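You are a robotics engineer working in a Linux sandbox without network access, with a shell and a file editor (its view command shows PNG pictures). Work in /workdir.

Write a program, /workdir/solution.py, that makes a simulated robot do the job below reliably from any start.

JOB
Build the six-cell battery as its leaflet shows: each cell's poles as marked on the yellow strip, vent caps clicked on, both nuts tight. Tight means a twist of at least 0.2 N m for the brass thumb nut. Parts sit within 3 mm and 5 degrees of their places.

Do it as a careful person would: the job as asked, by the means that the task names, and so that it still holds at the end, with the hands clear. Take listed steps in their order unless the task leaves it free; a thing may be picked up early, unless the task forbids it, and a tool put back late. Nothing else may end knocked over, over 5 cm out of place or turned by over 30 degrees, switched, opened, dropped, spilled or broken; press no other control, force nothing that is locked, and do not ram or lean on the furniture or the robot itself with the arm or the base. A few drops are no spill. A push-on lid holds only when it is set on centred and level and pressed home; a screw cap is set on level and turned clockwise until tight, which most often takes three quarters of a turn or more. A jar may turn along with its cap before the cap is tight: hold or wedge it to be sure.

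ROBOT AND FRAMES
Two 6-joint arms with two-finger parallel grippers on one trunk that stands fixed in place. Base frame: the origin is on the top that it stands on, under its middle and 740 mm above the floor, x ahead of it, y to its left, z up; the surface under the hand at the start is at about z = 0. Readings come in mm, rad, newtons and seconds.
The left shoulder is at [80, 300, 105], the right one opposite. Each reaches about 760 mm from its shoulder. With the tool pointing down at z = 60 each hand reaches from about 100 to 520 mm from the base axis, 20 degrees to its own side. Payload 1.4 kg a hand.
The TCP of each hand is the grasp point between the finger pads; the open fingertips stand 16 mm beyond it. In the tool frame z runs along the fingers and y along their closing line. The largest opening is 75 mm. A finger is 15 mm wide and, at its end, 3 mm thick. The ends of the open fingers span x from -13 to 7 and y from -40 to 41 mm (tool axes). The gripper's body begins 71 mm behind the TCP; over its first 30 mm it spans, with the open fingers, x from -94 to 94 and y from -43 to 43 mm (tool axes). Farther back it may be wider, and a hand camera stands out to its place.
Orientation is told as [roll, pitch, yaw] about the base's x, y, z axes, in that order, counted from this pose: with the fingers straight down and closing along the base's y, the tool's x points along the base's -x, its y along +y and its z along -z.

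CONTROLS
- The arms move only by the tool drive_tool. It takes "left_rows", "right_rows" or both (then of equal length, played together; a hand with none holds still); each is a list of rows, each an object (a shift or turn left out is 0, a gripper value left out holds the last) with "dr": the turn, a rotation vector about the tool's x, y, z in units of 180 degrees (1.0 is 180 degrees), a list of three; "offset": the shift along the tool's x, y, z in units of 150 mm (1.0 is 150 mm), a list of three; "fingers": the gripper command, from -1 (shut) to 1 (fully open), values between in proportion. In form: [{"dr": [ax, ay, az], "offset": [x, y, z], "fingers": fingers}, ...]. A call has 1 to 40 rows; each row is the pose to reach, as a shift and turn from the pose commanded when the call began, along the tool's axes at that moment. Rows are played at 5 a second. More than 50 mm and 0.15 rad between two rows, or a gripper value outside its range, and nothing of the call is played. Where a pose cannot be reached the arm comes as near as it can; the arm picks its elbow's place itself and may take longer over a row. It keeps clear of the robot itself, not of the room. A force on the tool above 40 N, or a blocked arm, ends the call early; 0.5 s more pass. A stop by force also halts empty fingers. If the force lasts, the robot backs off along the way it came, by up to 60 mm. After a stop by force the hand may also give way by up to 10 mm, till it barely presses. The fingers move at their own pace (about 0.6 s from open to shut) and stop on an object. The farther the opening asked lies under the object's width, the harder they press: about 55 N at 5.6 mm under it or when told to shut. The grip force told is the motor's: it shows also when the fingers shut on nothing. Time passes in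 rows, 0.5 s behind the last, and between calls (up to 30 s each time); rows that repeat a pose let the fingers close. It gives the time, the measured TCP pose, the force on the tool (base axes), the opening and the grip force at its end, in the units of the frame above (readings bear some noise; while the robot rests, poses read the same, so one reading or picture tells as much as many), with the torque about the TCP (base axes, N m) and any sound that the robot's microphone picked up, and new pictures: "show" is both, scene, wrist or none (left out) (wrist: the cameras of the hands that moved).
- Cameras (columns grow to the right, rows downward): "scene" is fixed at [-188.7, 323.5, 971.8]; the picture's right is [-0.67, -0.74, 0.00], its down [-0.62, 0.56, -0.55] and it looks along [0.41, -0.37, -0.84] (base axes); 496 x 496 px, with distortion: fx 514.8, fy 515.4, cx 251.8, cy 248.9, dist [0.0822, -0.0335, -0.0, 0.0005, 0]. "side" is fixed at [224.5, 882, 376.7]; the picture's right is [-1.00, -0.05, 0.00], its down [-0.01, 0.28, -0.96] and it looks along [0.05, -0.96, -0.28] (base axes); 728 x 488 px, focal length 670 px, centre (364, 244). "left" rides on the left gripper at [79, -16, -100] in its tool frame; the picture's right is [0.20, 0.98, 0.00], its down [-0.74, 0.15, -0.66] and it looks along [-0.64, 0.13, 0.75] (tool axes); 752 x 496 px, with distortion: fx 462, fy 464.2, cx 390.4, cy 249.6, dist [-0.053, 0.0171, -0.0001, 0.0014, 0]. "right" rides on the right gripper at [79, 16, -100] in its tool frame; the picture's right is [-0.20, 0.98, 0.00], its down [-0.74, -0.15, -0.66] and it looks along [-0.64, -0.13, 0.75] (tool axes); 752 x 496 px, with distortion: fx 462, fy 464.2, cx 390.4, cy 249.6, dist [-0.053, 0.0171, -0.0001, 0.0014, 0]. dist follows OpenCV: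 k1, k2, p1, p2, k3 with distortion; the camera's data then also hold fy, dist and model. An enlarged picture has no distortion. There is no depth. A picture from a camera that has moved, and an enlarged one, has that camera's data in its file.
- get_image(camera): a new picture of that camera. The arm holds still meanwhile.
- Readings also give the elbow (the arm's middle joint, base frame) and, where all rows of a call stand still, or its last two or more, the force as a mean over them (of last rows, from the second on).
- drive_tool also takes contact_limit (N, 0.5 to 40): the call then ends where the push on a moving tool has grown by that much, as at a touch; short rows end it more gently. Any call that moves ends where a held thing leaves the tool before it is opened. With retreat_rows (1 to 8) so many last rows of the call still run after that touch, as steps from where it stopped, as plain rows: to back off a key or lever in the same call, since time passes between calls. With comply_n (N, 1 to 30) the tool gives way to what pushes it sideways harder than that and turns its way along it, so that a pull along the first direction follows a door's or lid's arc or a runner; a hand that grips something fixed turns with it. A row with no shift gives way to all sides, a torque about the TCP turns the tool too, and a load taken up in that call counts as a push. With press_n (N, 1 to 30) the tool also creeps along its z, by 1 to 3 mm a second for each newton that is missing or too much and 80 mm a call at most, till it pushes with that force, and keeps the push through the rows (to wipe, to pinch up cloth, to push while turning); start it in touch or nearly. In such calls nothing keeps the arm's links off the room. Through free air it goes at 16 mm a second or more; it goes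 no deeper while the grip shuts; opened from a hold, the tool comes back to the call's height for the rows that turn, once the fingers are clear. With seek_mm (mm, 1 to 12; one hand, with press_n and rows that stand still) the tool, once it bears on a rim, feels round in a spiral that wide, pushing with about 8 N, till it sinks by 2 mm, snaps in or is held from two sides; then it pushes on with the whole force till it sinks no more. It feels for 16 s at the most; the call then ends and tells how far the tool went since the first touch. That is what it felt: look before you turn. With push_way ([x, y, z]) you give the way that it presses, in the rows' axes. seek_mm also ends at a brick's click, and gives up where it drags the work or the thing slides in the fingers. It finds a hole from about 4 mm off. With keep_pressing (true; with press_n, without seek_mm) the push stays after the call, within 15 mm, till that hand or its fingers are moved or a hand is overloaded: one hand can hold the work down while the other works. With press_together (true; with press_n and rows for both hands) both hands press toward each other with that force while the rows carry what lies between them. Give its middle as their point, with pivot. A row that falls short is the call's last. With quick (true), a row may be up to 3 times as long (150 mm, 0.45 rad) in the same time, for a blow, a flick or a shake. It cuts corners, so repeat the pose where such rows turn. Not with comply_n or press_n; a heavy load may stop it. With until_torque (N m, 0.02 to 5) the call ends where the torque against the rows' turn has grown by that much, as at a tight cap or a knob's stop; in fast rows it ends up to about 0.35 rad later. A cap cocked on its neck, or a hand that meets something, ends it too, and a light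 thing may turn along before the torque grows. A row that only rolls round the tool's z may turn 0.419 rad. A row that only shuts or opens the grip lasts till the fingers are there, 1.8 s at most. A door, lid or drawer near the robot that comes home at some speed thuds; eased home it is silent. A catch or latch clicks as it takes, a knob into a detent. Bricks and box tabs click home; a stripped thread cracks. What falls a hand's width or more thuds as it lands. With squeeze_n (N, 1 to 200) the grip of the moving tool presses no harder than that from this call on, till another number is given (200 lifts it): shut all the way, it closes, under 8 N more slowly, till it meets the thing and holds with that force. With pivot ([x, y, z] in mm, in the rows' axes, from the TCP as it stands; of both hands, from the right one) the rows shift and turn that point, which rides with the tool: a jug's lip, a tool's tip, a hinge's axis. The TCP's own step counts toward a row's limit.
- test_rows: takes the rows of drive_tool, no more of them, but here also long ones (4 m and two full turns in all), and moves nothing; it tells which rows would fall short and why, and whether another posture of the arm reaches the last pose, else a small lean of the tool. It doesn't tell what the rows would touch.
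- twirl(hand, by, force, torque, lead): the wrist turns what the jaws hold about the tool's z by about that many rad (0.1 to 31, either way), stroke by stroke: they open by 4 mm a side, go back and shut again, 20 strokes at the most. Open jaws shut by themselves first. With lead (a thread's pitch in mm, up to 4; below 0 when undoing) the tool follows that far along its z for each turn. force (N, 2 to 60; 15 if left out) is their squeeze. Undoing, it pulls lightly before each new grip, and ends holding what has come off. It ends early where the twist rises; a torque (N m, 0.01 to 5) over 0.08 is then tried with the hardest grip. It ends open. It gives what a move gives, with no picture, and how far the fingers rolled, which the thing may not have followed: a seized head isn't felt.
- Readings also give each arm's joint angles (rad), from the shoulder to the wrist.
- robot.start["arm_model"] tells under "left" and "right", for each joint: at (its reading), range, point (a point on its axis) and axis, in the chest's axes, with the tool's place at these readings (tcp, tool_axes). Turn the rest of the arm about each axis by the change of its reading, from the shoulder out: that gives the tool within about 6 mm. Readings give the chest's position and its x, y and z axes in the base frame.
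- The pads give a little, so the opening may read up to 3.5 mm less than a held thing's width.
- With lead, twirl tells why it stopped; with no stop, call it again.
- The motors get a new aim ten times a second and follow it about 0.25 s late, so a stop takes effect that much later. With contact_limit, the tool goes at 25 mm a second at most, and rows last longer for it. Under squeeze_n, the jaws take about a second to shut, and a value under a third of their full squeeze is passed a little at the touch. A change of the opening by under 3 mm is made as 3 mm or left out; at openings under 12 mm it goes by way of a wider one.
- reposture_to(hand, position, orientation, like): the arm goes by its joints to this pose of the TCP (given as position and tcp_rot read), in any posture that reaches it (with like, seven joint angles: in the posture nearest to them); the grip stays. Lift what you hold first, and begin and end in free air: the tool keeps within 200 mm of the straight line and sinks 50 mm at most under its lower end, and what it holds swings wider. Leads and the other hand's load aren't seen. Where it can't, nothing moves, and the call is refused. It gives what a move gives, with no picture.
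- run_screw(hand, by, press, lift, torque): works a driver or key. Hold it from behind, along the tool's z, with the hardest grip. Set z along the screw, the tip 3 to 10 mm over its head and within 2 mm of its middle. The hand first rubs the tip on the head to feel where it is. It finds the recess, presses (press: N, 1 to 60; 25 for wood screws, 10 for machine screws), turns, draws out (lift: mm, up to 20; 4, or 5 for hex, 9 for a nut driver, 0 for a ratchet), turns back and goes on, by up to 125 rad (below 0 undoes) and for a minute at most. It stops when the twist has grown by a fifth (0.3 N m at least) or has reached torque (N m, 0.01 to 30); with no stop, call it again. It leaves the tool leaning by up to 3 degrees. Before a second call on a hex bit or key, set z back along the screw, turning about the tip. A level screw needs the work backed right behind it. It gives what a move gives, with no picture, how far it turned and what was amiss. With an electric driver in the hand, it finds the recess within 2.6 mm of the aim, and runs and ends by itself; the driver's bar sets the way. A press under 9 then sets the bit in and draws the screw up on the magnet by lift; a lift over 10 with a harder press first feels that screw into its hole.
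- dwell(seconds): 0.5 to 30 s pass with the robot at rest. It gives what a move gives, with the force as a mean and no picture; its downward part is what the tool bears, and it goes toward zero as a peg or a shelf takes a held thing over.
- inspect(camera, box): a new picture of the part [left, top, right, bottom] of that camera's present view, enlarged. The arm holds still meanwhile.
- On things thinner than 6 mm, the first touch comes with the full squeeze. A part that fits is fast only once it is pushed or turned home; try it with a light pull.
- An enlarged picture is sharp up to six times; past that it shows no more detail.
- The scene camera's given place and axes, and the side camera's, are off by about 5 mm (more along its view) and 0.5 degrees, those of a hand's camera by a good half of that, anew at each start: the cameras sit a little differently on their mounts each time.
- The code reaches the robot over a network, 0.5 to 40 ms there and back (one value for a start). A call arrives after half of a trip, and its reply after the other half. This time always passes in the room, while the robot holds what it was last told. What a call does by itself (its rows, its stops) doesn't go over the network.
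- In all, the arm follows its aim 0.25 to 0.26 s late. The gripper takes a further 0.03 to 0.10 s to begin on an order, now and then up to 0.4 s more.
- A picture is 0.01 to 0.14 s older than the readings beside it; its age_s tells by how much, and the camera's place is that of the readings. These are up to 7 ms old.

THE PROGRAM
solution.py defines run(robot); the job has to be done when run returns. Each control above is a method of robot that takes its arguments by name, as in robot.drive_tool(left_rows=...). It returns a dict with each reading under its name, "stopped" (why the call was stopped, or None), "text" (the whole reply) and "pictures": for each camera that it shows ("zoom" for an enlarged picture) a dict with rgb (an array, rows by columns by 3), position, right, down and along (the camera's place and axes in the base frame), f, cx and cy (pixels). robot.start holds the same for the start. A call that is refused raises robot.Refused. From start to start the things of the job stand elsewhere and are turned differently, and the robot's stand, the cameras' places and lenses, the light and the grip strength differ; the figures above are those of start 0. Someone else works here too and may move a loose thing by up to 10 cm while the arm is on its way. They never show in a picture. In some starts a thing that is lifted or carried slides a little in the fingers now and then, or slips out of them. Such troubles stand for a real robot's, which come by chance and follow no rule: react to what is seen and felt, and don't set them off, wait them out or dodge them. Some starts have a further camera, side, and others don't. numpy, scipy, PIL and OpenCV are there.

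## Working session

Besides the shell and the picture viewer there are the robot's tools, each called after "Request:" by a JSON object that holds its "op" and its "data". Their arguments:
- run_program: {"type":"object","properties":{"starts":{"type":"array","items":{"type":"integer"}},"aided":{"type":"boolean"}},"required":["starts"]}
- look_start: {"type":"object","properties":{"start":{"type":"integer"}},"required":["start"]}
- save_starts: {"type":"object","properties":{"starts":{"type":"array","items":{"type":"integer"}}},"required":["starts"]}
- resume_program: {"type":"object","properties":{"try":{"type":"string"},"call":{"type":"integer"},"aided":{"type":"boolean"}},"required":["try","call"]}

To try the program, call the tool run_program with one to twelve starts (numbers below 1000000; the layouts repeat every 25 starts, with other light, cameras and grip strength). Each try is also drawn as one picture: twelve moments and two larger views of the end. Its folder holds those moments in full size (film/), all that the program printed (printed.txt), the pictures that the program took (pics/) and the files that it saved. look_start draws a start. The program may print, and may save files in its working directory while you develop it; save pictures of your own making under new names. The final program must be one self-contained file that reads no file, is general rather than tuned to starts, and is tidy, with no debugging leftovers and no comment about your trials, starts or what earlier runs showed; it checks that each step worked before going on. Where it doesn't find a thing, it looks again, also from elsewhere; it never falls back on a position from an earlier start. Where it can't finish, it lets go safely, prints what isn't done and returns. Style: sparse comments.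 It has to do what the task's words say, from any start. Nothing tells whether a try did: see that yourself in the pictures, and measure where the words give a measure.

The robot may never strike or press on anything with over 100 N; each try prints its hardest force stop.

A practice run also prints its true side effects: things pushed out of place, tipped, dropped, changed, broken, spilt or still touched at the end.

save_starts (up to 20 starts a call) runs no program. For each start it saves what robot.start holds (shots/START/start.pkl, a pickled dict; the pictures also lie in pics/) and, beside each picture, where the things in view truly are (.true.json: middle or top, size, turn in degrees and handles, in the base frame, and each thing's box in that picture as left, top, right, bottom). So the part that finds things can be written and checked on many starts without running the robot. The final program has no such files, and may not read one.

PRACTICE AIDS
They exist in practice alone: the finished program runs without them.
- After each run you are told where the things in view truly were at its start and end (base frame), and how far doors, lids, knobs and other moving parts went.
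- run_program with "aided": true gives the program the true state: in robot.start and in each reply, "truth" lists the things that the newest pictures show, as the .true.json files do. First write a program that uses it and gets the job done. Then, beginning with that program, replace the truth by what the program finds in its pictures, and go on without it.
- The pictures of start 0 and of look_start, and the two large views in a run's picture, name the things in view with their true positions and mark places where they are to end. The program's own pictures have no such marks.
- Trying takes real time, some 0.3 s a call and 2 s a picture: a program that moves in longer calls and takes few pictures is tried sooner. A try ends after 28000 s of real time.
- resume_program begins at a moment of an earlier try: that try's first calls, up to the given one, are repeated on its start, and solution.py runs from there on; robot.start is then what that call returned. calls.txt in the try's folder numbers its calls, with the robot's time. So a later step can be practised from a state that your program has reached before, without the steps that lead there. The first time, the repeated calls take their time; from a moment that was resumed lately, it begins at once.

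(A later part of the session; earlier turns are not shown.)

```bash
cd /workdir && cat src/50_arm.py src/60_world.py
```

```text
# ---------------------------------------------------------------- one arm

PARK = np.array([0, -0.9, 2.1, 1.3, 0, 0])


class Arm:
    """Where an arm truly is, as learnt from pictures, and how far its joints trail their commands."""
    STIFF = np.array([80, 80, 80, 10, 10, 10]) * 1000.0
    SLACK = spread(0.5, 0.15)
    MIDDLE = np.array([0, 0.2, 1.3, 1.1, 0, 0])

    def __init__(self, belief, start, name):
        self.name, self.side = name, 1 if name == 'left' else -1
        self.chain = Chain(start['arm_model'][name], start['chest position'])
        self.stand = Frame(belief, pose(self.chain.base), spread((6, 6, 3), (0.7, 0.7, 0.3)))
        self.bend = Numbers(belief, np.diag(np.r_[0.008, 0.008, 0.008, 0.04, 0.04, 0.05, [0.004] * 6] ** 2))
        self.tip = Frame(belief, np.eye(4), spread((0.4, 0.4, 1), 0.15))
        self.slack = Frame(belief, np.eye(4), self.SLACK)
        self.mount = Frame(belief, camera_mount(self.side), spread(2.6, 0.25))
        self.body = hand_balls(self.side)
        self.band = np.array([6, 15, 14, 13, 11, 10]) * 1e-3
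        self.bias = np.zeros(6)
        self.q, self.held, self.opening, self.gripped = None, None, 75.0, 0.0
        self.read(start)
        self.aimed, self.rest, self.perched = self.q.copy(), PARK, [PARK]

    def read(self, reply):
        get = lambda key: reply[f'{self.name}_{key}']
        roll, pitch, yaw = get('tcp_rot')
        q = self.chain.solve(pose(get('position'), spin(2, yaw) @ spin(1, pitch) @ spin(0, roll) @ DOWN))[0]
        rough = self.chain.joints(get('joint angles'))
        q = q if abs(q - rough).max() < 0.02 else rough
        if self.q is not None and abs(q - self.q).max() > 2e-4:
            keep = np.exp(-norm(q - self.q) / 0.6 - 0.15)
            self.slack.fade(keep)
            self.slack.T = nudge(keep * nudge_of(self.slack.T))
            self.slack.loosen((1 - keep ** 2) * self.SLACK)
        self.q, self.width = q, get('grip_width')
        self.force, self.torque = np.array(get('wrist_force')), np.array(get('wrist_torque'))

    def bent(self, q):
        return self.bend.value[:6] + self.bend.value[6:] * (q - self.MIDDLE)

    def links(self, q):
        points, T = self.chain.links(q + self.bent(q))
        stand = self.stand.T @ pose(-self.chain.base)
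        return move(stand, points), stand @ T @ self.tip.T @ self.slack.T

    def where(self, q=None):
        return self.links(self.q if q is None else q)[1]

    def solve(self, T):
        q, room = self.chain.solve(pose(self.chain.base) @ inv(self.stand.T) @ T @ inv(self.tip.T @ self.slack.T))
        inside = self.chain.room(q)
        q = q - self.bent(q)
        return q, np.minimum(self.chain.room(q), np.where(room < inside, room, 9))

    def guess(self):
        q = self.q + self.bent(self.q)
        J = self.chain.jacobian(q)
        joints = Guess(self.chain.tool(q), np.c_[J, J * (self.q - self.MIDDLE)] @ self.bend.A)
        return self.stand.guess() @ pose(-self.chain.base) @ joints @ self.tip.guess() @ self.slack.guess()

    def camera(self):
        return self.guess() @ self.mount.guess()

    def balls(self, q, opening):
        """Balls that fill the hand and then the arm, for each row of joint angles: middles and radii."""
        q = np.atleast_2d(q)
        points, T = self.links(q)
        hand = np.vstack([FINGER_BALLS, FINGER_BALLS * (1, -1, 1, 1), self.body])
        spreading = np.repeat([Y, -Y, 0 * Y], [len(FINGER_BALLS), len(FINGER_BALLS), len(self.body)], 0)
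        shoulder, elbow, wrist, knuckle = points[:, :, None]
        ahead = lambda a: (spin(2, q[:, 0]) @ spin(1, a) @ -X)[:, None]
        crank, motor = elbow + 60 * ahead(q[:, 1] + q[:, 2]), ahead(q[:, 1:4].sum(1))
        t = np.linspace(0, 1, 6)[:, None]
        parts = [carry(T, hand[:, :3] + np.reshape(opening, (-1, 1, 1)) / 2 * spreading), knuckle + 62 * motor,
                 (2 * knuckle + wrist) / 3 + 35 * motor, crank + t * (wrist - crank), shoulder + t * (elbow - shoulder)]
        return np.concatenate(parts, 1), np.r_[hand[:, 3], 39, 40, 46, 40, 38, 38, 38, 43, 45, 38, 35, 35, 38, 44]

    def strain(self, q, force, point=np.zeros(3)):
        """How far the commands must lead the joints for a force (N, base axes) at a point of the tool."""
        local = self.chain.tool(q)[:3, :3].T @ force
        return self.chain.jacobian(q).T @ np.r_[local, np.cross(point, local)] / self.STIFF

    def sag(self, q):
        if self.held is None:
            return self.bias
        return self.bias + self.strain(q, Z * WEIGHT[self.held.kind], move(self.held.T, self.held.shape.middle))

    def commands(self, Q):
        """Commands that lead a run of joint angles by each joint's friction."""
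        lead, rows = np.clip(self.aimed - self.q - self.sag(self.q), -self.band, self.band), []
        for before, q in zip([self.q, *Q], Q):
            lead = np.clip(lead + 4 * (q - before), -self.band, self.band)
            rows.append(q + self.sag(q) + lead)
        return np.array(rows)

    def learn_friction(self, moved):
        way = np.sign(moved) * (abs(moved) > 0.003)
        miss = np.clip(self.aimed - self.q - self.sag(self.q) - way * self.band, -0.012, 0.012) * abs(way)
        self.bias = self.bias + 0.3 * miss
        self.band = np.clip(self.band + 0.12 * way * miss, 0.003, 0.03)

    def rows(self, C):
        here = inv(self.chain.tool(self.aimed))
        steps = [nudge_of(here @ T) for T in self.chain.tool(C)]
        fingers = float(np.clip(self.opening / 37.5 - 1, -1, 1))
        return [dict(offset=(s[:3] / 150).tolist(), dr=(s[3:] / np.pi).tolist(), fingers=fingers) for s in steps]

    def lengths(self, Q):
        """The way along rows of joint angles, counted in rows at full speed."""
        T = self.chain.tool(Q)
        cos = (np.einsum('nij,nij->n', T[1:, :3, :3], T[:-1, :3, :3]) - 1) / 2
        mm, rad = norm(np.diff(T[:, :3, 3], axis=0)), np.arccos(np.clip(cos, -1, 1))
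        return np.r_[0, np.cumsum(np.maximum.reduce([mm / 42, rad / 0.13, abs(np.diff(Q, axis=0)).max(1) / 0.17]))]

    def dense(self, Q, step):
        Q = np.vstack([np.linspace(a, b, 6, endpoint=False) for a, b in zip(Q, Q[1:])] + [Q[-1]])
        s = self.lengths(Q)
        return between(np.linspace(0, s[-1], 2 + int(s[-1] / step)), s, Q)

    def paced(self, Q, speed):
        """A path from here, cut into rows, gentle at both ends."""
        Q = self.dense(np.vstack([self.q, Q]), 0.05)
        s = self.lengths(Q)
        for n in range(2, 999):
            steps = np.minimum(np.minimum(0.3 * np.arange(1, n + 1), 0.1 * 1.8 ** np.arange(n)[::-1]), speed)
            if steps.sum() >= s[-1]:
                return between(np.cumsum(steps) * s[-1] / steps.sum(), s, Q)

    def playable(self, C):
        """Commands with rows put in where a step is too long."""
        C = np.vstack([self.aimed, C])
        counts = 1 + (np.diff(self.lengths(C)) / 1.12).astype(int)
        return np.vstack([np.linspace(a, b, n + 1)[1:] for a, b, n in zip(C, C[1:], counts)])

    def levelled(self, Q):
        """A path with the wrist turned so that the held part stays as upright as at its ends."""
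        v = spin(2, Q[:, 5]) @ (DOWN @ self.held.T[:3, 2])
        pitch = np.pi - np.arctan2(v[:, 0], norm(v[:, 1:])) - Q[:, 1] - Q[:, 2]
        level = np.clip(np.c_[pitch, np.arctan2(v[:, 1], v[:, 2])], self.chain.low[3:5] + 0.05, self.chain.high[3:5] - 0.05)
        ends = (Q[:, 3:5] - level)[[0, -1]]
        return np.c_[Q[:, :3], level + np.linspace(*ends, len(Q)), Q[:, 5]]

    def column(self, parts, grasps, rises):
        """Joint angles that hold parts at heights over their poses, leaning outward as little as reach demands.

        Returns the angles and the leans (inf: out of reach), by part and height."""
        T = np.repeat((parts @ grasps)[:, None], len(rises), 1)
        T[..., 2, 3] += rises
        pivot = parts[:, None, :3, 3] + np.outer(rises, Z)
        out = T[..., :3, 3] - T[..., :3, :3] @ self.chain.TIP - self.chain.base
        facing = spin(2, np.arctan2(out[..., 1], out[..., 0]))
        Q, leans = np.zeros(T.shape[:2] + (6,)), np.full(T.shape[:2], np.inf)
        for angle in np.r_[0:12:1.5, 12:50:3] * DEG:
            left = np.isinf(leans)
            if left.any():
                R, Tl = facing[left] @ turn(-Y * angle) @ facing[left].swapaxes(1, 2), T[left]
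                Tl[:, :3, 3] -= pivot[left]
                Tl[:, :3] = R @ Tl[:, :3]
                Tl[:, :3, 3] += pivot[left]
                Q[left], room = self.solve(Tl)
                leans[left] = np.where(room > 0.035, angle, np.inf)
        return Q, leans


# ---------------------------------------------------------------- the table and what stands on it

COUNT = dict(leaflet=1, carrier=1, cell=6, cover=1, link=5, cap=6, nut=2)
WEIGHT = dict(cell=1.5, cover=0.8, link=0.2, cap=0.02, nut=0.5)
# To find a part: its telling stuff, the least area of that (mm2), turns to try, how far to look round it, in what steps.
CLUES = dict(leaflet=(PAPER, 9000, np.arange(-24, 25, 8), (70, 130), 14), carrier=(BLUE, 2500, np.arange(0, 180, 8), (100, 20), 10),
             cell=(RED, 120, np.arange(0, 360, 20), (8, 8), 4), cover=(BLACK, 450, np.arange(0, 180, 9), (30, 6), 6),
             link=(ORANGE, 90, np.arange(0, 180, 15), (5, 5), 2.5), cap=(YELLOW, 60, [0], (4, 4), 2),
             nut=(BRASS, 100, [0], (8, 8), 2))


def corners(box):
    return np.array([(x, y, z) for x in box[[0, 3]] for y in box[[1, 4]] for z in box[[2, 5]]])


def resting(mm, deg):
    return spread((*np.broadcast_to(mm, 2), 0.05), (0.05, 0.05, deg))


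class Thing(Frame):
    """A part. Its pose counts from its holder: a hand, another part, or (None) the table."""

    def __init__(self, belief, kind, T, cov):
        super().__init__(belief, T, cov)
        self.kind, self.shape, self.holder, self.lost, self.fit = kind, SHAPES[kind], None, False, None
        self.failures = self.moves = 0

    def guess(self):
        return super().guess() if self.holder is None else self.holder.guess() @ super().guess()

    def where(self):
        return self.T if self.holder is None else self.holder.where() @ self.T

    def pass_to(self, holder):
        self.become(self.guess() if holder is None else holder.guess().inv() @ self.guess())
        self.holder = holder


class Floor:
    """Which squares of the table have been seen bare, or covered by something that is no part."""
    STEP, ORIGIN = 10.0, np.array([-90.0, -900])

    def __init__(self):
        self.grid = np.dstack([np.moveaxis(np.indices((88, 180)), 0, -1) * self.STEP + self.ORIGIN, np.zeros((88, 180))])
        self.votes, self.searched = np.zeros((88, 180)), np.zeros((2, 88, 180))
        self.lo, self.hi = np.array([-999, -440.0]), np.array([600, 440.0])
        self.survey()

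    def at(self, layer, P):
        i = np.clip(np.rint((P[..., :2] - self.ORIGIN) / self.STEP), 0, np.array(layer.shape) - 1).astype(int)
        return layer[i[..., 0], i[..., 1]]

    def inside(self, mm):
        return ((self.grid[..., :2] > self.lo + mm) & (self.grid[..., :2] < self.hi - mm)).all(-1)

    def near(self, thing, mm):
        P = move(inv(thing.where()), self.grid)[..., :2]
        return norm(np.maximum(abs(P - thing.shape.middle[:2]) - (thing.shape.hi - thing.shape.lo)[:2] / 2, 0)) < mm

    def take(self, view, eye, unhidden):
        P = move(inv(eye), self.grid)
        uv, coarse = view.pixels(P), norm(P) / view.focal[0]
        seen = (P[..., 2] > 30) & (view.at(unhidden, uv) > 0) & (norm(P) < 4 * eye[2, 3]) & (coarse < 6)
        t = tint(view.at(view.rgb, uv))
        wood = (abs(t[..., 0] - 0.225) < 0.06) & (abs(t[..., 1] - 0.47) < 0.115) & (t[..., 2] > -1.1)
        self.votes = np.clip(self.votes + seen * np.where(wood, 1.5, -1), -2, 3)
        free = cv2.erode(unhidden, np.ones((15, 15)))
        for searched, height in zip(self.searched, (10, LID)):
            P = move(inv(eye), self.grid + height * Z)
            sharp = np.clip(1.9 - norm(P) / view.focal[0], 0, 1) * np.clip(2 * (eye[2, 3] - height) / norm(P), 0, 1)
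            searched += (P[..., 2] > 30) * view.at(free, view.pixels(P)) * sharp

    def survey(self):
        """The table's bounds, beyond which walls may stand, and the heights to keep above."""
        bare = cv2.morphologyEx(np.uint8(self.votes > 0), cv2.MORPH_OPEN, np.ones((3, 3)))
        _, patch, stats, _ = cv2.connectedComponentsWithStats(cv2.dilate(bare, np.ones((7, 7))))
        bare = bare & (stats[patch, 4] > 500)
        if bare.sum() > 500:
            xs, ys = np.nonzero(bare.sum(1) > 7)[0], np.nonzero(bare.sum(0) > 7)[0]
            self.lo[1], self.hi = min(self.grid[0, ys[0], 1] - 4, -440), np.maximum(self.grid[xs[-1], ys[-1], :2] + 4, (600, 440))
        covered = np.uint8(self.inside(15) & (self.votes < 0) & (self.grid[..., 0] > 180))
        solid = cv2.morphologyEx(covered, cv2.MORPH_OPEN, np.ones((5, 5)))
        self.height = np.where(solid, 100 + 20 * cv2.distanceTransform(solid, cv2.DIST_L2, 3), 0)
        self.apart = np.minimum(cv2.distanceTransform(1 - solid, cv2.DIST_L2, 5), 99) * self.STEP - 5
        self.height = cv2.dilate(self.height, np.ones((9, 9)))


class World:
    def __init__(self, belief):
        self.belief, self.things, self.floor = belief, [], Floor()
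        self.strip, self.marks = 0.0, np.zeros((2, 6))
        self.scales = {kind: Numbers(belief, np.eye(1) * (0.15 / shape.size) ** 2) for kind, shape in SHAPES.items()}

    def all(self, kind):
        return [t for t in self.things if t.kind == kind and not t.lost]

    def loose(self, kind):
        return [t for t in self.all(kind) if t.holder is None]

    def missing(self):
        return [kind for kind, count in COUNT.items() if len(self.all(kind)) < count]

    def shown(self):
        return [t for t in self.things if not t.lost and not getattr(t.holder, 'lost', False)]

    def forget(self, thing):
        thing.lost = True
        if thing.kind != 'carrier':
            self.things.remove(thing)
            thing.drop()

    def others(self, eye, but=None):
        return [(t.shape, inv(eye) @ t.where()) for t in self.shown() if t is not but]

    def fit(self, view, camera, thing, extra=0):
        eye = camera()
        guess = eye.inv() @ thing.guess()
        sight, scale = move(guess.T, thing.shape.key), self.scales[thing.kind]
        far, ray = norm(sight), np.r_[sight @ guess.T[:3, :3], 0, 0, 0]
        guess = Guess(pose(scale.value * sight) @ guess.T, guess.A + np.outer(ray, scale.A))
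        blur = spread(far / 900, 0.08 + far / 3000) + np.outer(ray, ray) * (0.2 * far / view.focal[0] / thing.shape.size) ** 2
        fit = Fit(view, thing.shape, guess.T, self.belief.cov(guess) + blur + extra, self.others(eye.T, thing))
        fit.guess, fit.blur = guess, blur
        fit.good = fit.count >= 20 and fit.surprise < 40 and fit.score > min(0.42 + 0.006 * fit.surprise, 0.52)
        return fit

    def accept(self, thing, fit):
        self.belief.learn(fit.guess, fit.shift, fit.info, fit.blur)
        thing.fit = fit

    def see(self, view, camera, most=9, wanted=()):
        """Fits the known things that show. Returns those that fitted and those that are plainly not there."""
        eye, sizes = inv(camera().T), {}
        for thing in self.shown():
            thing.fit = None
            uv = view.pixels(move(eye @ thing.where(), thing.shape.edges[::5, :3]))
            shows = view.at(view.clear, uv) > 0
            if shows.mean() > 0.1 and (thing.kind != 'leaflet' or view.fixed):
                sizes[thing] = norm(np.ptp(uv[shows], axis=0)) * (1.5 if thing.kind == 'carrier' else 1)
        chosen = sorted(sizes, key=lambda t: (t not in wanted, -sizes[t]))[:most]
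        good, failed = [], []
        for thing in sorted(chosen, key=lambda t: (t.kind == 'leaflet', -sizes[t])):
            if sizes[thing] > 14:
                fit = self.fit(view, camera, thing)
                (good if fit.good else failed).append(thing)
                if fit.good:
                    self.accept(thing, fit)
        gone = []
        for thing in failed:
            fit = self.fit(view, camera, thing)
            if not fit.good and fit.share > 0.3 and not isinstance(thing.holder, Thing):
                wider = resting(7, 8 if thing.shape.size < 100 else 3) if thing.holder is None else spread(3, 8)
                wide = self.fit(view, camera, thing, wider)
                if wide.good and wide.score > max(0.6, fit.score + 0.1):
                    thing.loosen(wider)
                    fit = wide
            if fit.good:
                self.accept(thing, fit)
                good.append(thing)
            elif fit.share > 0.5 and fit.score < 0.36 and sizes[thing] > 20:
                gone.append(thing)
        return good, gone

    def find(self, view, camera, kinds):
        """Looks for parts that aren't known yet, wherever their colour shows."""
        found = []
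        for kind in kinds:
            stuff, least = CLUES[kind][:2]
            weight = view.like(stuff)
            if kind in ('leaflet', 'carrier'):
                weight = cv2.morphologyEx(weight, cv2.MORPH_CLOSE, np.ones((5, 5)))
            for uv, area in sorted(zip(*view.spots(weight, 12)), key=lambda spot: -spot[1])[:14]:
                eye, ray = camera().T, view.rays(uv)
                down = -(eye[:3, :3] @ ray)[2]
                far = (eye[2, 3] - SHAPES[kind].key[2]) / max(down, 1e-3)
                place, area = move(eye, ray * far), area * (far / view.focal[0]) ** 2
                if down < 0.25 or far < 40 or area < least or norm(place[:2]) > 950 or place[0] > 740:
                    continue
                if kind != 'leaflet' and (far > 1.6 * view.focal[0] * (1 + SHAPES[kind].size / 40) or area > 25 * least):
                    continue
                hits = [shape.cast(inv(T)[:3, 3], ray[None] @ T[:3, :3], -1.5) for shape, T in self.others(eye)]
                if any(d[0] < far + (400 if s[0] == stuff else 8) for d, s in hits):
                    continue
                thing = self.try_out(view, camera, kind, place)
                if thing:
                    found.append(thing)
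                    if COUNT[kind] == 1:
                        break
        return found

    def try_out(self, view, camera, kind, place):
        shape, (yaws, reach, step) = SHAPES[kind], CLUES[kind][2:]
        eye = camera().T
        near = [(s, T) for s, T in self.others(eye) if norm(np.cross(unit(move(inv(eye), place)), move(T, s.middle))) < s.size + shape.size]
        shifts = np.mgrid[-reach[0]:reach[0] + 1:step, -reach[1]:reach[1] + 1:step].reshape(2, -1).T
        rest, tries = pose(R=turn(Y * 29 * DEG * (kind == 'leaflet'))), []
        for yaw in yaws:
            T = flat(0, 0, yaw * DEG)
            T[:2, 3] = (place - move(T @ rest, shape.key))[:2]
            line = Outline(view, shape, inv(eye) @ T @ rest, near, 100, cut=False)
            if len(line.P) > 15:
                uv, n, _ = line.project(view, inv(eye) @ T @ rest)
                spots = view.pixels(move(inv(eye) @ T, move(rest, line.P) + np.c_[shifts, 0 * shifts[:, 0]][:, None]))
                score = line.match(view, spots, n, max(1.5, 0.6 * step * view.focal[0] / norm(place - eye[:3, 3])))
                tries += [(score[i], T @ flat(*shifts[i]) @ rest) for i in np.argsort(-score)[:1 + (shape.size > 100)]]
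        cov = resting(1.2 * step, 0.6 * np.diff(yaws)[0] if len(yaws) > 1 else 0.1)
        if kind == 'leaflet':
            cov = adjoint(inv(rest)) @ (cov + spread(0, (0, 1, 0))) @ adjoint(inv(rest)).T
        thing, best = Thing(self.belief, kind, np.eye(4), cov), None
        tries = [T for score, T in sorted(tries, key=lambda t: -t[0])[:3 if shape.size > 100 else 2] if score > 0.4]
        while tries:
            thing.T = tries.pop(0)
            fit = self.fit(view, camera, thing)
            if fit.good and fit.share > 0.45 and fit.score > (best[0].score + 0.01 if best else 0.62):
                best = fit, thing.T
                if kind == 'carrier':
                    tries += [eye @ fit.T @ flat(k * PITCH, 0) for k in (-1, 1)]
        if best is None:
            return thing.drop()
        fit, thing.T = best
        self.accept(thing, fit)
        return self.enter(thing)

    def enter(self, thing):
        """Adds a newly found part; a known one that it overlaps must have been moved."""
        around = self.floor.near(thing, 15 + 0.6 * min(thing.shape.hi[2], 110))
        self.floor.votes[around] = np.maximum(self.floor.votes[around], 0)
        same = [t for t in self.things if t.kind == thing.kind]
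        if same and thing.kind == 'carrier':
            flip = flat(0, 0, np.pi * (same[0].T[:2, 0] @ thing.T[:2, 0] < 0))
            same[0].become(thing.guess() @ flip)
            same[0].lost, same[0].fit = False, thing.fit
            thing.drop()
            return same[0]
        stale = sorted((t for t in same if t.holder is None and t.fit is None), key=lambda t: norm(t.T[:2, 3] - thing.T[:2, 3]))
        if stale and (len(same) > COUNT[thing.kind] or norm(stale[0].T[:2, 3] - thing.T[:2, 3]) < 0.9 * min(thing.shape.hi - thing.shape.lo)):
            self.forget(stale[0])
        self.things.append(thing)
        return thing

    def map(self, view, eye):
        unhidden = view.clear.copy()
        for thing in self.shown():
            T, shape = inv(eye) @ thing.where(), thing.shape
            for box in shape.hull if thing.kind in ('carrier', 'cover') else [np.r_[shape.lo, shape.hi]]:
                view.hide(move(T, corners(box)), 3, unhidden)
        self.floor.take(view, eye, unhidden)
        self.floor.survey()

    def read_strip(self, view, eye, carrier):
        """Counts on which long side the yellow strip shows, and which of its marks are red."""
        ring = 7.6 * np.array([(1, 0, 1), (1, 0, -1), (-1, 0, 1), (-1, 0, -1)]) / 2 ** 0.5
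        xs = (np.arange(6) - 2.5) * PITCH
        for k, side in enumerate((-1, 1)):
            marks = np.c_[xs, np.full(6, 31.6 * side), np.full(6, 25.3)]
            P = move(inv(eye) @ carrier.where(), marks[:, None] + np.r_[ring, 16 * np.array([X, -X])])
            rays = unit(P).reshape(-1, 3)
            depth = np.min([s.cast(inv(T)[:3, 3], rays @ T[:3, :3])[0] for s, T in self.others(eye)], 0).reshape(6, 6)
            facing = -side * unit(P) @ (inv(eye) @ carrier.where())[:3, 1]
            uv = view.pixels(P)
            shows = (depth > norm(P) - 2) & (view.at(view.clear, uv) > 0) & (facing * view.focal[0] / norm(P) > 0.2)
            t = tint(view.at(view.rgb, uv))
            yellow = shows * np.clip((t[..., 1] - 0.5) * 4, -1, 1)
            self.strip -= side * yellow[:, 4:].sum()
            self.marks[k] += (shows * np.clip((t[..., 0] - 0.5) * 4, -1, 1))[:, :4].sum(1) * (yellow[:, 4:].sum() > 0)
```

```bash
cd /workdir && cat src/70_space.py src/80_rig.py
```

```text
# ---------------------------------------------------------------- keeping clear

class Trouble(Exception):
    """A step went wrong; the job can go on from a fresh look."""


def box_gaps(P, boxes):
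    d = np.maximum(boxes[:, :3] - P[:, None], P[:, None] - boxes[:, 3:])
    return (norm(np.maximum(d, 0)) + np.minimum(d.max(-1), 0)).min(1)


def ball_gaps(P, middles, radii):
    return (norm(P[:, None] - middles) - radii).min(1)


class Space:
    FAR, MARGINS, UPRIGHT = 40.0, (18, 13, 10, 8, 5), 26 * DEG

    def __init__(self, world, arms):
        self.world, self.arms = world, arms
        Q = np.random.default_rng(1).uniform((-2.2, -0.9, 0.6, 0.3, -0.5, -1.9), (2.2, 0.8, 2.3, 1.45, 0.5, 1.9), (20000, 6))
        T = arms[0].chain.tool(Q)
        lowest = carry(T, np.array([(0, 0, 16), (105, 0, -100), (-90, 0, -60)]))[..., 2].min(1)
        self.perches = Q[(lowest > 165) & (T[:, 2, 3] < 380) & (T[:, 2, 2] < -0.45) & ((T @ camera_mount(1))[:, 2, 2] < -0.55)]

    def gaps(self, arm, Q, opening, load=None, skip=None):
        """Gaps (mm) to the room and to each part, by row of joint angles. load: carried points in the tool's frame."""
        P, r = arm.balls(Q, opening)
        hand, big = len(r) - 14, np.nonzero(r[:-14] > 12.5)[0]
        own = np.concatenate([P[:, -6:], np.tile(arm.chain.base * (1, 1, 0.3), (len(P), 1, 1))], 1)
        found = [(norm(P[:, :hand, None] - own[:, None]) - r[:hand, None] - np.r_[r[-6:], 45]).min((1, 2)) + 12]
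        r = r + 4 * (r > 12.5)
        if load is not None:
            P, r = np.concatenate([P, carry(arm.where(np.atleast_2d(Q)), load)], 1), np.r_[r, np.zeros(load.shape[-2])]
        floor = self.world.floor
        walls = np.minimum(P[..., :2] - floor.lo, floor.hi - P[..., :2]).min(-1) - 8
        clutter = np.maximum(floor.at(floor.apart, P), P[..., 2] - floor.at(floor.height, P) + 99 * (floor.at(floor.height, P) == 0))
        found += [(a - r).min(1) for a in (P[..., 2] + 5 * (r < 5), walls, clutter)]

        def near(lo, hi, Pl, measure):
            gap = np.full(P.shape[:2], self.FAR)
            close = (np.maximum(lo - Pl, Pl - hi).max(-1) < r + self.FAR)
            if close.any():
                gap[close] = measure(Pl[close]) - np.broadcast_to(r, close.shape)[close]
            found.append(gap.min(1))

        other = self.arms[arm is self.arms[0]]
        middles, radii = other.balls(other.rest, other.opening)
        big = np.r_[0, len(FINGER_BALLS), big, hand:hand + 14]
        for middles, radii in ((middles[0, big], radii[big] + 15), (POLE_BALLS[:, :3], POLE_BALLS[:, 3] + 5)):
            near(middles.min(0) - 60, middles.max(0) + 60, P, lambda Pl: ball_gaps(Pl, middles, radii))
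        lo, hi = P.min((0, 1)) - 90, P.max((0, 1)) + 90
        for thing in self.world.things:
            T, shape = thing.where(), thing.shape
            middle, doubt = move(T, shape.middle), 10 * (thing.kind == 'leaflet')
            if thing is not skip and thing is not arm.held and np.maximum(lo - middle, middle - hi).max() < shape.size:
                near(shape.lo - doubt, shape.hi + doubt, move(inv(T), P), lambda Pl: box_gaps(Pl, shape.hull) - doubt)
        return np.minimum(np.array(found).T, self.FAR)

    def route(self, arm, goal):
        """A path of joint angles to the goal, high where it can be, and the speed that its clearance allows."""
        load = arm.held and move(arm.held.T, arm.held.shape.bulk)
        opening, wet = max(arm.opening, arm.width), arm.held and arm.held.kind == 'cell'
        ends = self.gaps(arm, np.array([arm.q, goal]), opening, load).min(1) - 1.5
        lowest = np.array([(0, 0, 16)]) if load is None else load
        rng, cruise = np.random.default_rng(2), 20 + (POST_TOP if self.world.all('carrier') else STUD_TOP)

        def lifted(q, back, fold):
            return np.clip(q + (0, -back, fold, -0.5 * fold, 0, 0), arm.chain.low + 0.05, arm.chain.high - 0.05)

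        def rated(nodes):
            Q = arm.dense(np.array([arm.q, *nodes, goal]), 0.3)
            Q = arm.levelled(Q) if wet else Q
            T, s = arm.where(Q), arm.lengths(Q)
            low = np.maximum(cruise - carry(T, lowest)[..., 2].min(1), 0)
            tipped = np.arccos(np.clip(T[:, 2, :3] @ arm.held.T[:3, 2], -1, 1)) if wet else 0 * s
            if tipped.max() > max(self.UPRIGHT, tipped[0] + 0.01, tipped[-1] + 0.01) or arm.chain.room(Q).min() < min(0.01, arm.chain.room(arm.q)):
                return np.inf, Q, s
            return s[-1] + 20 * tipped.max() + 0.003 * low[1:] @ norm(np.diff(T[:, :2, 3], axis=0)), Q, s

        lifts = [(0.08, 0), (0.18, 0), (0.3, 0), (0.3, 0.25), (0.5, 0.3), (0.8, 0.7)]
        plain = [[]] + [[lifted(arm.q, *a), lifted(goal, *a)] for a in lifts]
        plain += [[lifted(q, *a)] for a in lifts for q in (arm.q, goal, (arm.q + goal) / 2)]
        ways, gaps = [], {}
        for batch, margin in enumerate(self.MARGINS):
            drawn = [[lifted(arm.q, *rng.uniform(0, 0.25 * batch, 2) * (1, 0.6)) + rng.normal(0, 0.03 * batch, 6),
                      lifted((arm.q + goal) / 2, *rng.uniform(0, 0.3 * batch, 2)) + rng.normal(0, 0.1 * batch, 6),
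                      lifted(goal, *rng.uniform(0, 0.25 * batch, 2) * (1, 0.6)) + rng.normal(0, 0.03 * batch, 6)] for _ in range(35)]
            ways += [way for way in map(rated, drawn if batch else plain) if way[0] < np.inf]
            for cost, Q, s in sorted(ways, key=lambda way: way[0]):
                if cost not in gaps:
                    gaps[cost] = self.gaps(arm, Q, opening, load).min(1)
                if (gaps[cost] >= np.minimum(np.minimum(ends[0] + 0.4 * margin * s, ends[1] + 0.4 * margin * (s[-1] - s)), margin)).all():
                    return Q, margin / self.MARGINS[0]
        raise Trouble(f'no free way for the {arm.name} arm')

    def vantages(self, arm, frame, points, weights, facing=None):
        """High postures from which the hand's camera shows these points well, best first, each with what it shows."""
        Q = self.perches[(arm.chain.room(self.perches) > 0.05) & (norm(self.perches[:, None] - arm.perched).min(1) > 0.7)]
        eyes = arm.where(Q) @ arm.mount.T
        rays = points - eyes[:, None, :3, 3]
        P, far = rays @ eyes[:, :3, :3], norm(rays)
        shows = (P[..., 2] > 80) & (frame.at(frame.clear, frame.pixels(P) * 1.08 - 0.08 * frame.centre) > 0) & (far < 640)
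        worth = shows * np.minimum(1, (330 / far) ** 1.5)
        if facing is not None:
            worth *= np.clip(-(rays * facing).sum(-1) / far, 0, 0.7)
        worth = worth @ weights * (1 - 0.04 * abs(Q - arm.q).max(1))
        order = np.argsort(-worth)[:150]
        order = order[(self.gaps(arm, Q[order], arm.opening).min(1) > 35) & (worth[order] > 0)]
        return [(worth[i], Q[i], shows[i]) for i in order[:4]]


# ---------------------------------------------------------------- moving and looking

class Rig:
    JOINT_SETS = (np.arange(1, 64)[:, None] >> np.arange(6)) & 1
    LANDING, LEAST = np.array([2, 2.5, 2.5, 2.5, 2.5, 2.5]) * 1e-3, 0.003

    def __init__(self, robot):
        self.robot, self.belief, self.heard = robot, Belief(), ''
        self.arms = [Arm(self.belief, robot.start, name) for name in ('left', 'right')]
        self.world = World(self.belief)
        self.space = Space(self.world, self.arms)
        self.frames = {name: View(robot.start['pictures'][name], None) for name in ('scene', 'left', 'right')}
        self.woods = {name: view.wood for name, view in self.frames.items()}
        self.scene = Frame(self.belief, self.frames['scene'].given, spread((6, 6, 10), 0.7))

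    def drive(self, arm, C, **options):
        C, self.heard = arm.playable(C), ''
        for rows in np.array_split(C, 1 + (len(C) - 1) // 40):
            reply = self.robot.drive_tool(**{arm.name + '_rows': arm.rows(rows)}, **options)
            arm.aimed, self.heard = rows[-1], self.heard + reply['text']
            for each in self.arms:
                each.read(reply)
                if reply['stopped']:
                    each.aimed = each.q.copy()
            if reply['stopped']:
                raise Trouble(f'the {arm.name} arm was stopped: {reply["stopped"]}')
        if arm.held and arm.width < arm.gripped - 4:
            raise Trouble(f'the {arm.held.kind} left the fingers')

    def glide(self, arm, Q, speed=1.0, free=True):
        Q = arm.paced(Q, speed)
        self.drive(arm, arm.commands(np.vstack([Q, Q[-1]])))
        if free:
            arm.learn_friction(Q[-1] - Q[max(len(Q) - 4, 0)])

    def travel(self, arm, goal, speed=1.0, then=np.zeros((0, 6))):
        other = self.arms[arm is self.arms[0]]
        if abs(other.q - other.rest).max() > 0.1:
            rest, arm.rest = arm.rest, arm.q
            try:
                self.travel(other, other.rest)
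            finally:
                arm.rest = rest
        Q, allowed = self.space.route(arm, goal)
        self.glide(arm, np.vstack([Q, then]), min(speed, allowed))

    def fingers(self, arm, opening):
        rows = 1 + int(abs(opening - arm.width) / 25)
        arm.opening = opening
        self.drive(arm, [arm.aimed] * rows)

    def settle(self, arm, goal, point, within, tries=12):
        """Brings a point of the tool to its goal. Joints stick and slip, so as few of them move as will do."""
        push = np.zeros(6)
        for left in range(tries, -1, -1):
            T, q = arm.where(), arm.q
            miss = np.r_[move(goal, point) - move(T, point), turn_of(goal @ inv(T))] / within
            if norm(miss) < 1 + 0.6 * (1 - left / max(tries, 1)) or not left:
                return norm(miss) < 1.6
            J = adjoint(pose(-T[:3, :3] @ point, T[:3, :3])) @ arm.chain.jacobian(q) / within[:, None]
            Js = J * self.JOINT_SETS[:, None]
            steps = np.linalg.solve(Js.swapaxes(1, 2) @ Js + 30 * np.eye(6), (miss @ Js)[..., None])[..., 0]
            steps = np.sign(steps) * np.maximum(abs(steps), self.LEAST) * self.JOINT_SETS
            steps = np.clip(steps, np.minimum(arm.chain.low + 0.02 - q, 0), np.maximum(arm.chain.high - 0.02 - q, 0))
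            step = steps[np.argmin(norm(miss - steps @ J.T) ** 2 + self.JOINT_SETS @ (norm(J.T) * self.LANDING) ** 2)]
            way, rest = np.sign(step), q + arm.sag(q)
            aim = np.where(way, rest + step + way * (arm.band + push), (rest + arm.aimed) / 2)
            aim = np.clip(aim, arm.chain.low + 0.002, arm.chain.high - 0.002)
            self.drive(arm, [aim + way * np.clip(0.009 - abs(step), 0, 1), aim])
            stuck = (way != 0) & (abs(arm.q - q) < 0.0015)
            push = np.where(stuck, push + 0.003, push * (way == 0))
            arm.learn_friction((arm.q - q) * abs(way))

    def picture(self, name, box=None):
        reply = self.robot.get_image(camera=name) if box is None else self.robot.inspect(camera=name, box=box)
        view = View(reply['pictures'][name if box is None else 'zoom'], self.woods[name], name == 'scene')
        if box is None:
            self.woods[name] = view.wood
        return view

    def hide_robot(self, view, eye, but=None):
        for arm in self.arms:
            if arm is not but:
                P, r = arm.balls(arm.q, arm.width)
                view.hide_balls(move(inv(eye), P[0]), r + 3 + 7 * (r > 12.5))
        view.hide_balls(move(inv(eye), POLE_BALLS[:, :3]), POLE_BALLS[:, 3] + 5)

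    def hide_hand(self, view, arm):
        view.hide(np.array([(x, y, 100) for x in (-200, 200) for y in (35.5, 200)], float))
        for side in (-1, 1):
            for piece in FINGER_PIECES:
                view.hide(move(inv(arm.mount.T), (piece + (0, arm.width / 2, 0)) * (1, side, 1)), 3)

    def take_in(self, view, camera, wanted=(), most=7, seek=True):
        """Updates the world by one picture, and returns the parts that fitted."""
        world = self.world
        good, gone = world.see(view, camera, most, wanted)
        for thing in gone:
            if thing.holder is None and thing.kind != 'leaflet':
                world.forget(thing)
                world.floor.searched[:, world.floor.near(thing, 110)] = 0
        if seek:
            kinds = [kind for kind in COUNT if kind in world.missing() or (COUNT[kind] > 1 and world.loose(kind))]
            good += world.find(view, camera, kinds)
            world.map(view, camera().T)
            for carrier in world.all('carrier'):
                if carrier.fit:
                    world.read_strip(view, camera().T, carrier)
        return good

    def look(self, arm, *wanted, most=7, seek=True):
        view = self.picture(arm.name)
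        self.hide_hand(view, arm)
        self.hide_robot(view, arm.camera().T, arm)
        return self.take_in(view, arm.camera, wanted, most, seek)

    def overlook(self, points, *wanted, detail=1.15, seek=True):
        """Looks at these points through the scene camera, in enlarged parts of about that many pixels a millimetre."""
        frame, good = self.frames['scene'], []
        frame.clear[2:-2, 2:-2] = 1
        self.hide_robot(frame, self.scene.T)
        P = move(inv(self.scene.T), points)
        uv = frame.pixels(P)
        left = frame.at(frame.clear, uv) > 0
        while left.sum() > len(points) // 100:
            half = frame.size / 2 * min(1, frame.focal[0] / np.median(P[left, 2]) / detail)
            middles = np.clip(np.r_[uv[left][::1 + left.sum() // 300], [uv[left].mean(0)]][::-1], half, frame.size - half)
            inside = (abs(uv - middles[:, None]) < half - 0.1 * half * (abs(middles[:, None] - frame.size / 2) < frame.size / 2 - half - 1)).all(-1) & left
            best = inside.sum(1).argmax()
            if not inside[best].any():
                break
            view = self.picture('scene', [int(v) for v in np.r_[middles[best] - half, middles[best] + half]])
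            self.hide_robot(view, self.scene.T)
            good += self.take_in(view, self.scene.guess, wanted, 30, seek)
            left &= ~inside[best]
        return good

    def view_from_above(self, arms, points, weights, facing=None):
        """Takes the best free hand over these points for a look; returns which of them it was to show."""
        options = [(worth * (1 - 0.15 * (abs(arm.q - arm.rest).max() < 0.1)), arm, q, shows) for arm in arms if not arm.held
                   for worth, q, shows in self.space.vantages(arm, self.frames[arm.name], points, weights, facing)]
        for _, arm, q, shows in sorted(options, key=lambda option: -option[0]):
            try:
                self.space.route(arm, q)
            except Trouble:
                continue
            arm.opening = 40.0
            self.travel(arm, q)
            arm.perched = [q, *arm.perched[:8]]
            self.look(arm, most=10)
            return shows
        return np.ones(len(points), bool)

    def wake(self):
        """Lifts both hands clear, and finds how their cameras sit by the fingers in view."""
        for arm in self.arms:
            up = np.clip(arm.chain.solve(pose(25 * Z) @ arm.chain.tool(arm.q))[0], arm.chain.low + 0.03, arm.chain.high - 0.03)
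            self.glide(arm, [up, np.r_[up[0], -0.1, 1.45, 1.3, 0, up[5]]])
            for opening, q in ((62.0, np.r_[0, -0.3, 1.6, 1.3, 0, 0]), (40.0, PARK)):
                arm.opening = opening
                self.glide(arm, [q])
                view, guess, blur = self.picture(arm.name), arm.mount.guess().inv(), spread(0.1, 0.05)
                view.clear[412:] = 0
                fit = Fit(view, finger_shape(arm.width), guess.T, self.belief.cov(guess) + blur)
                if fit.score > 0.55:
                    self.belief.learn(guess, fit.shift, fit.info, blur)
            self.hide_hand(view, arm)
            self.frames[arm.name] = view

    def table(self):
        """Which squares of the table could hold a part."""
        floor = self.world.floor
        reach = np.min([norm(floor.grid[..., :2] - arm.chain.base[:2]) for arm in self.arms], 0)
        return floor.inside(-90) & (reach < 680) & (floor.grid[..., 0] > -50) & (floor.grid[..., 1] < 620)

    def explore(self, done, looks=16):
        """Looks about, from above and through the scene camera, till done() holds."""
        world, floor = self.world, self.world.floor
        tried = np.ones(floor.votes.shape)
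        for n in range(looks):
            if done():
                return True
            tall = int('cell' in world.missing())
            apart = np.min([norm(floor.grid - t.where()[:3, 3]) for t in world.shown() if t.kind != 'leaflet'] + [200 + 0 * tried], 0)
            weights = self.table() * tried * np.exp(-1.2 * floor.searched[tall] - np.maximum(apart - 100, 0) / 40)
            weights *= np.where((floor.votes < 0) & (floor.apart < 15), 0.2, 1) * np.where(floor.inside(0), 1, 0.3)
            for thing in world.shown():
                weights[floor.near(thing, 12)] = 0
            some = np.zeros(tried.shape, bool)
            some[n % 3::3, n // 3 % 3::3] = True
            some &= weights >= max(np.sort(weights[some])[-250], 1e-9)
            shown = np.zeros(some.shape, np.uint8)
            shown[some] = self.view_from_above(self.arms, floor.grid[some] + (10, LID)[tall] * Z, weights[some])
            tried *= np.where(cv2.dilate(shown, np.ones((3, 3))), 0.5, 1)
            if n % 5 == 2 and not done():
                self.overlook(floor.grid[self.table() & (apart < 190) & ((floor.searched[tall] < 1) | (n > 2))])
        return done()

    def survey(self):
        world = self.world
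        self.wake()
        view = self.picture('scene')
        self.hide_robot(view, self.scene.T)
        self.take_in(view, self.scene.guess)
        self.overlook(world.floor.grid[self.table()])
        for arm in self.arms:
            seen = {}
            for _ in range(3):
                marks = [(t, move(t.where(), (x, 0, 20))) for t in world.shown() if t.kind != 'leaflet'
                         for x in ((-130, -45, 45, 130) if t.kind == 'carrier' else [0])]
                if marks:
                    weights = np.array([(2 if t.kind in ('cell', 'carrier') else 1) * 0.5 ** seen.get(t, 0) for t, _ in marks])
                    self.view_from_above([arm], np.array([p for _, p in marks]), weights)
                    seen = {t: seen.get(t, 0) + (t.fit is not None) for t in world.shown()}
        self.explore(lambda: not {'carrier', 'cell'} & set(world.missing()))
```

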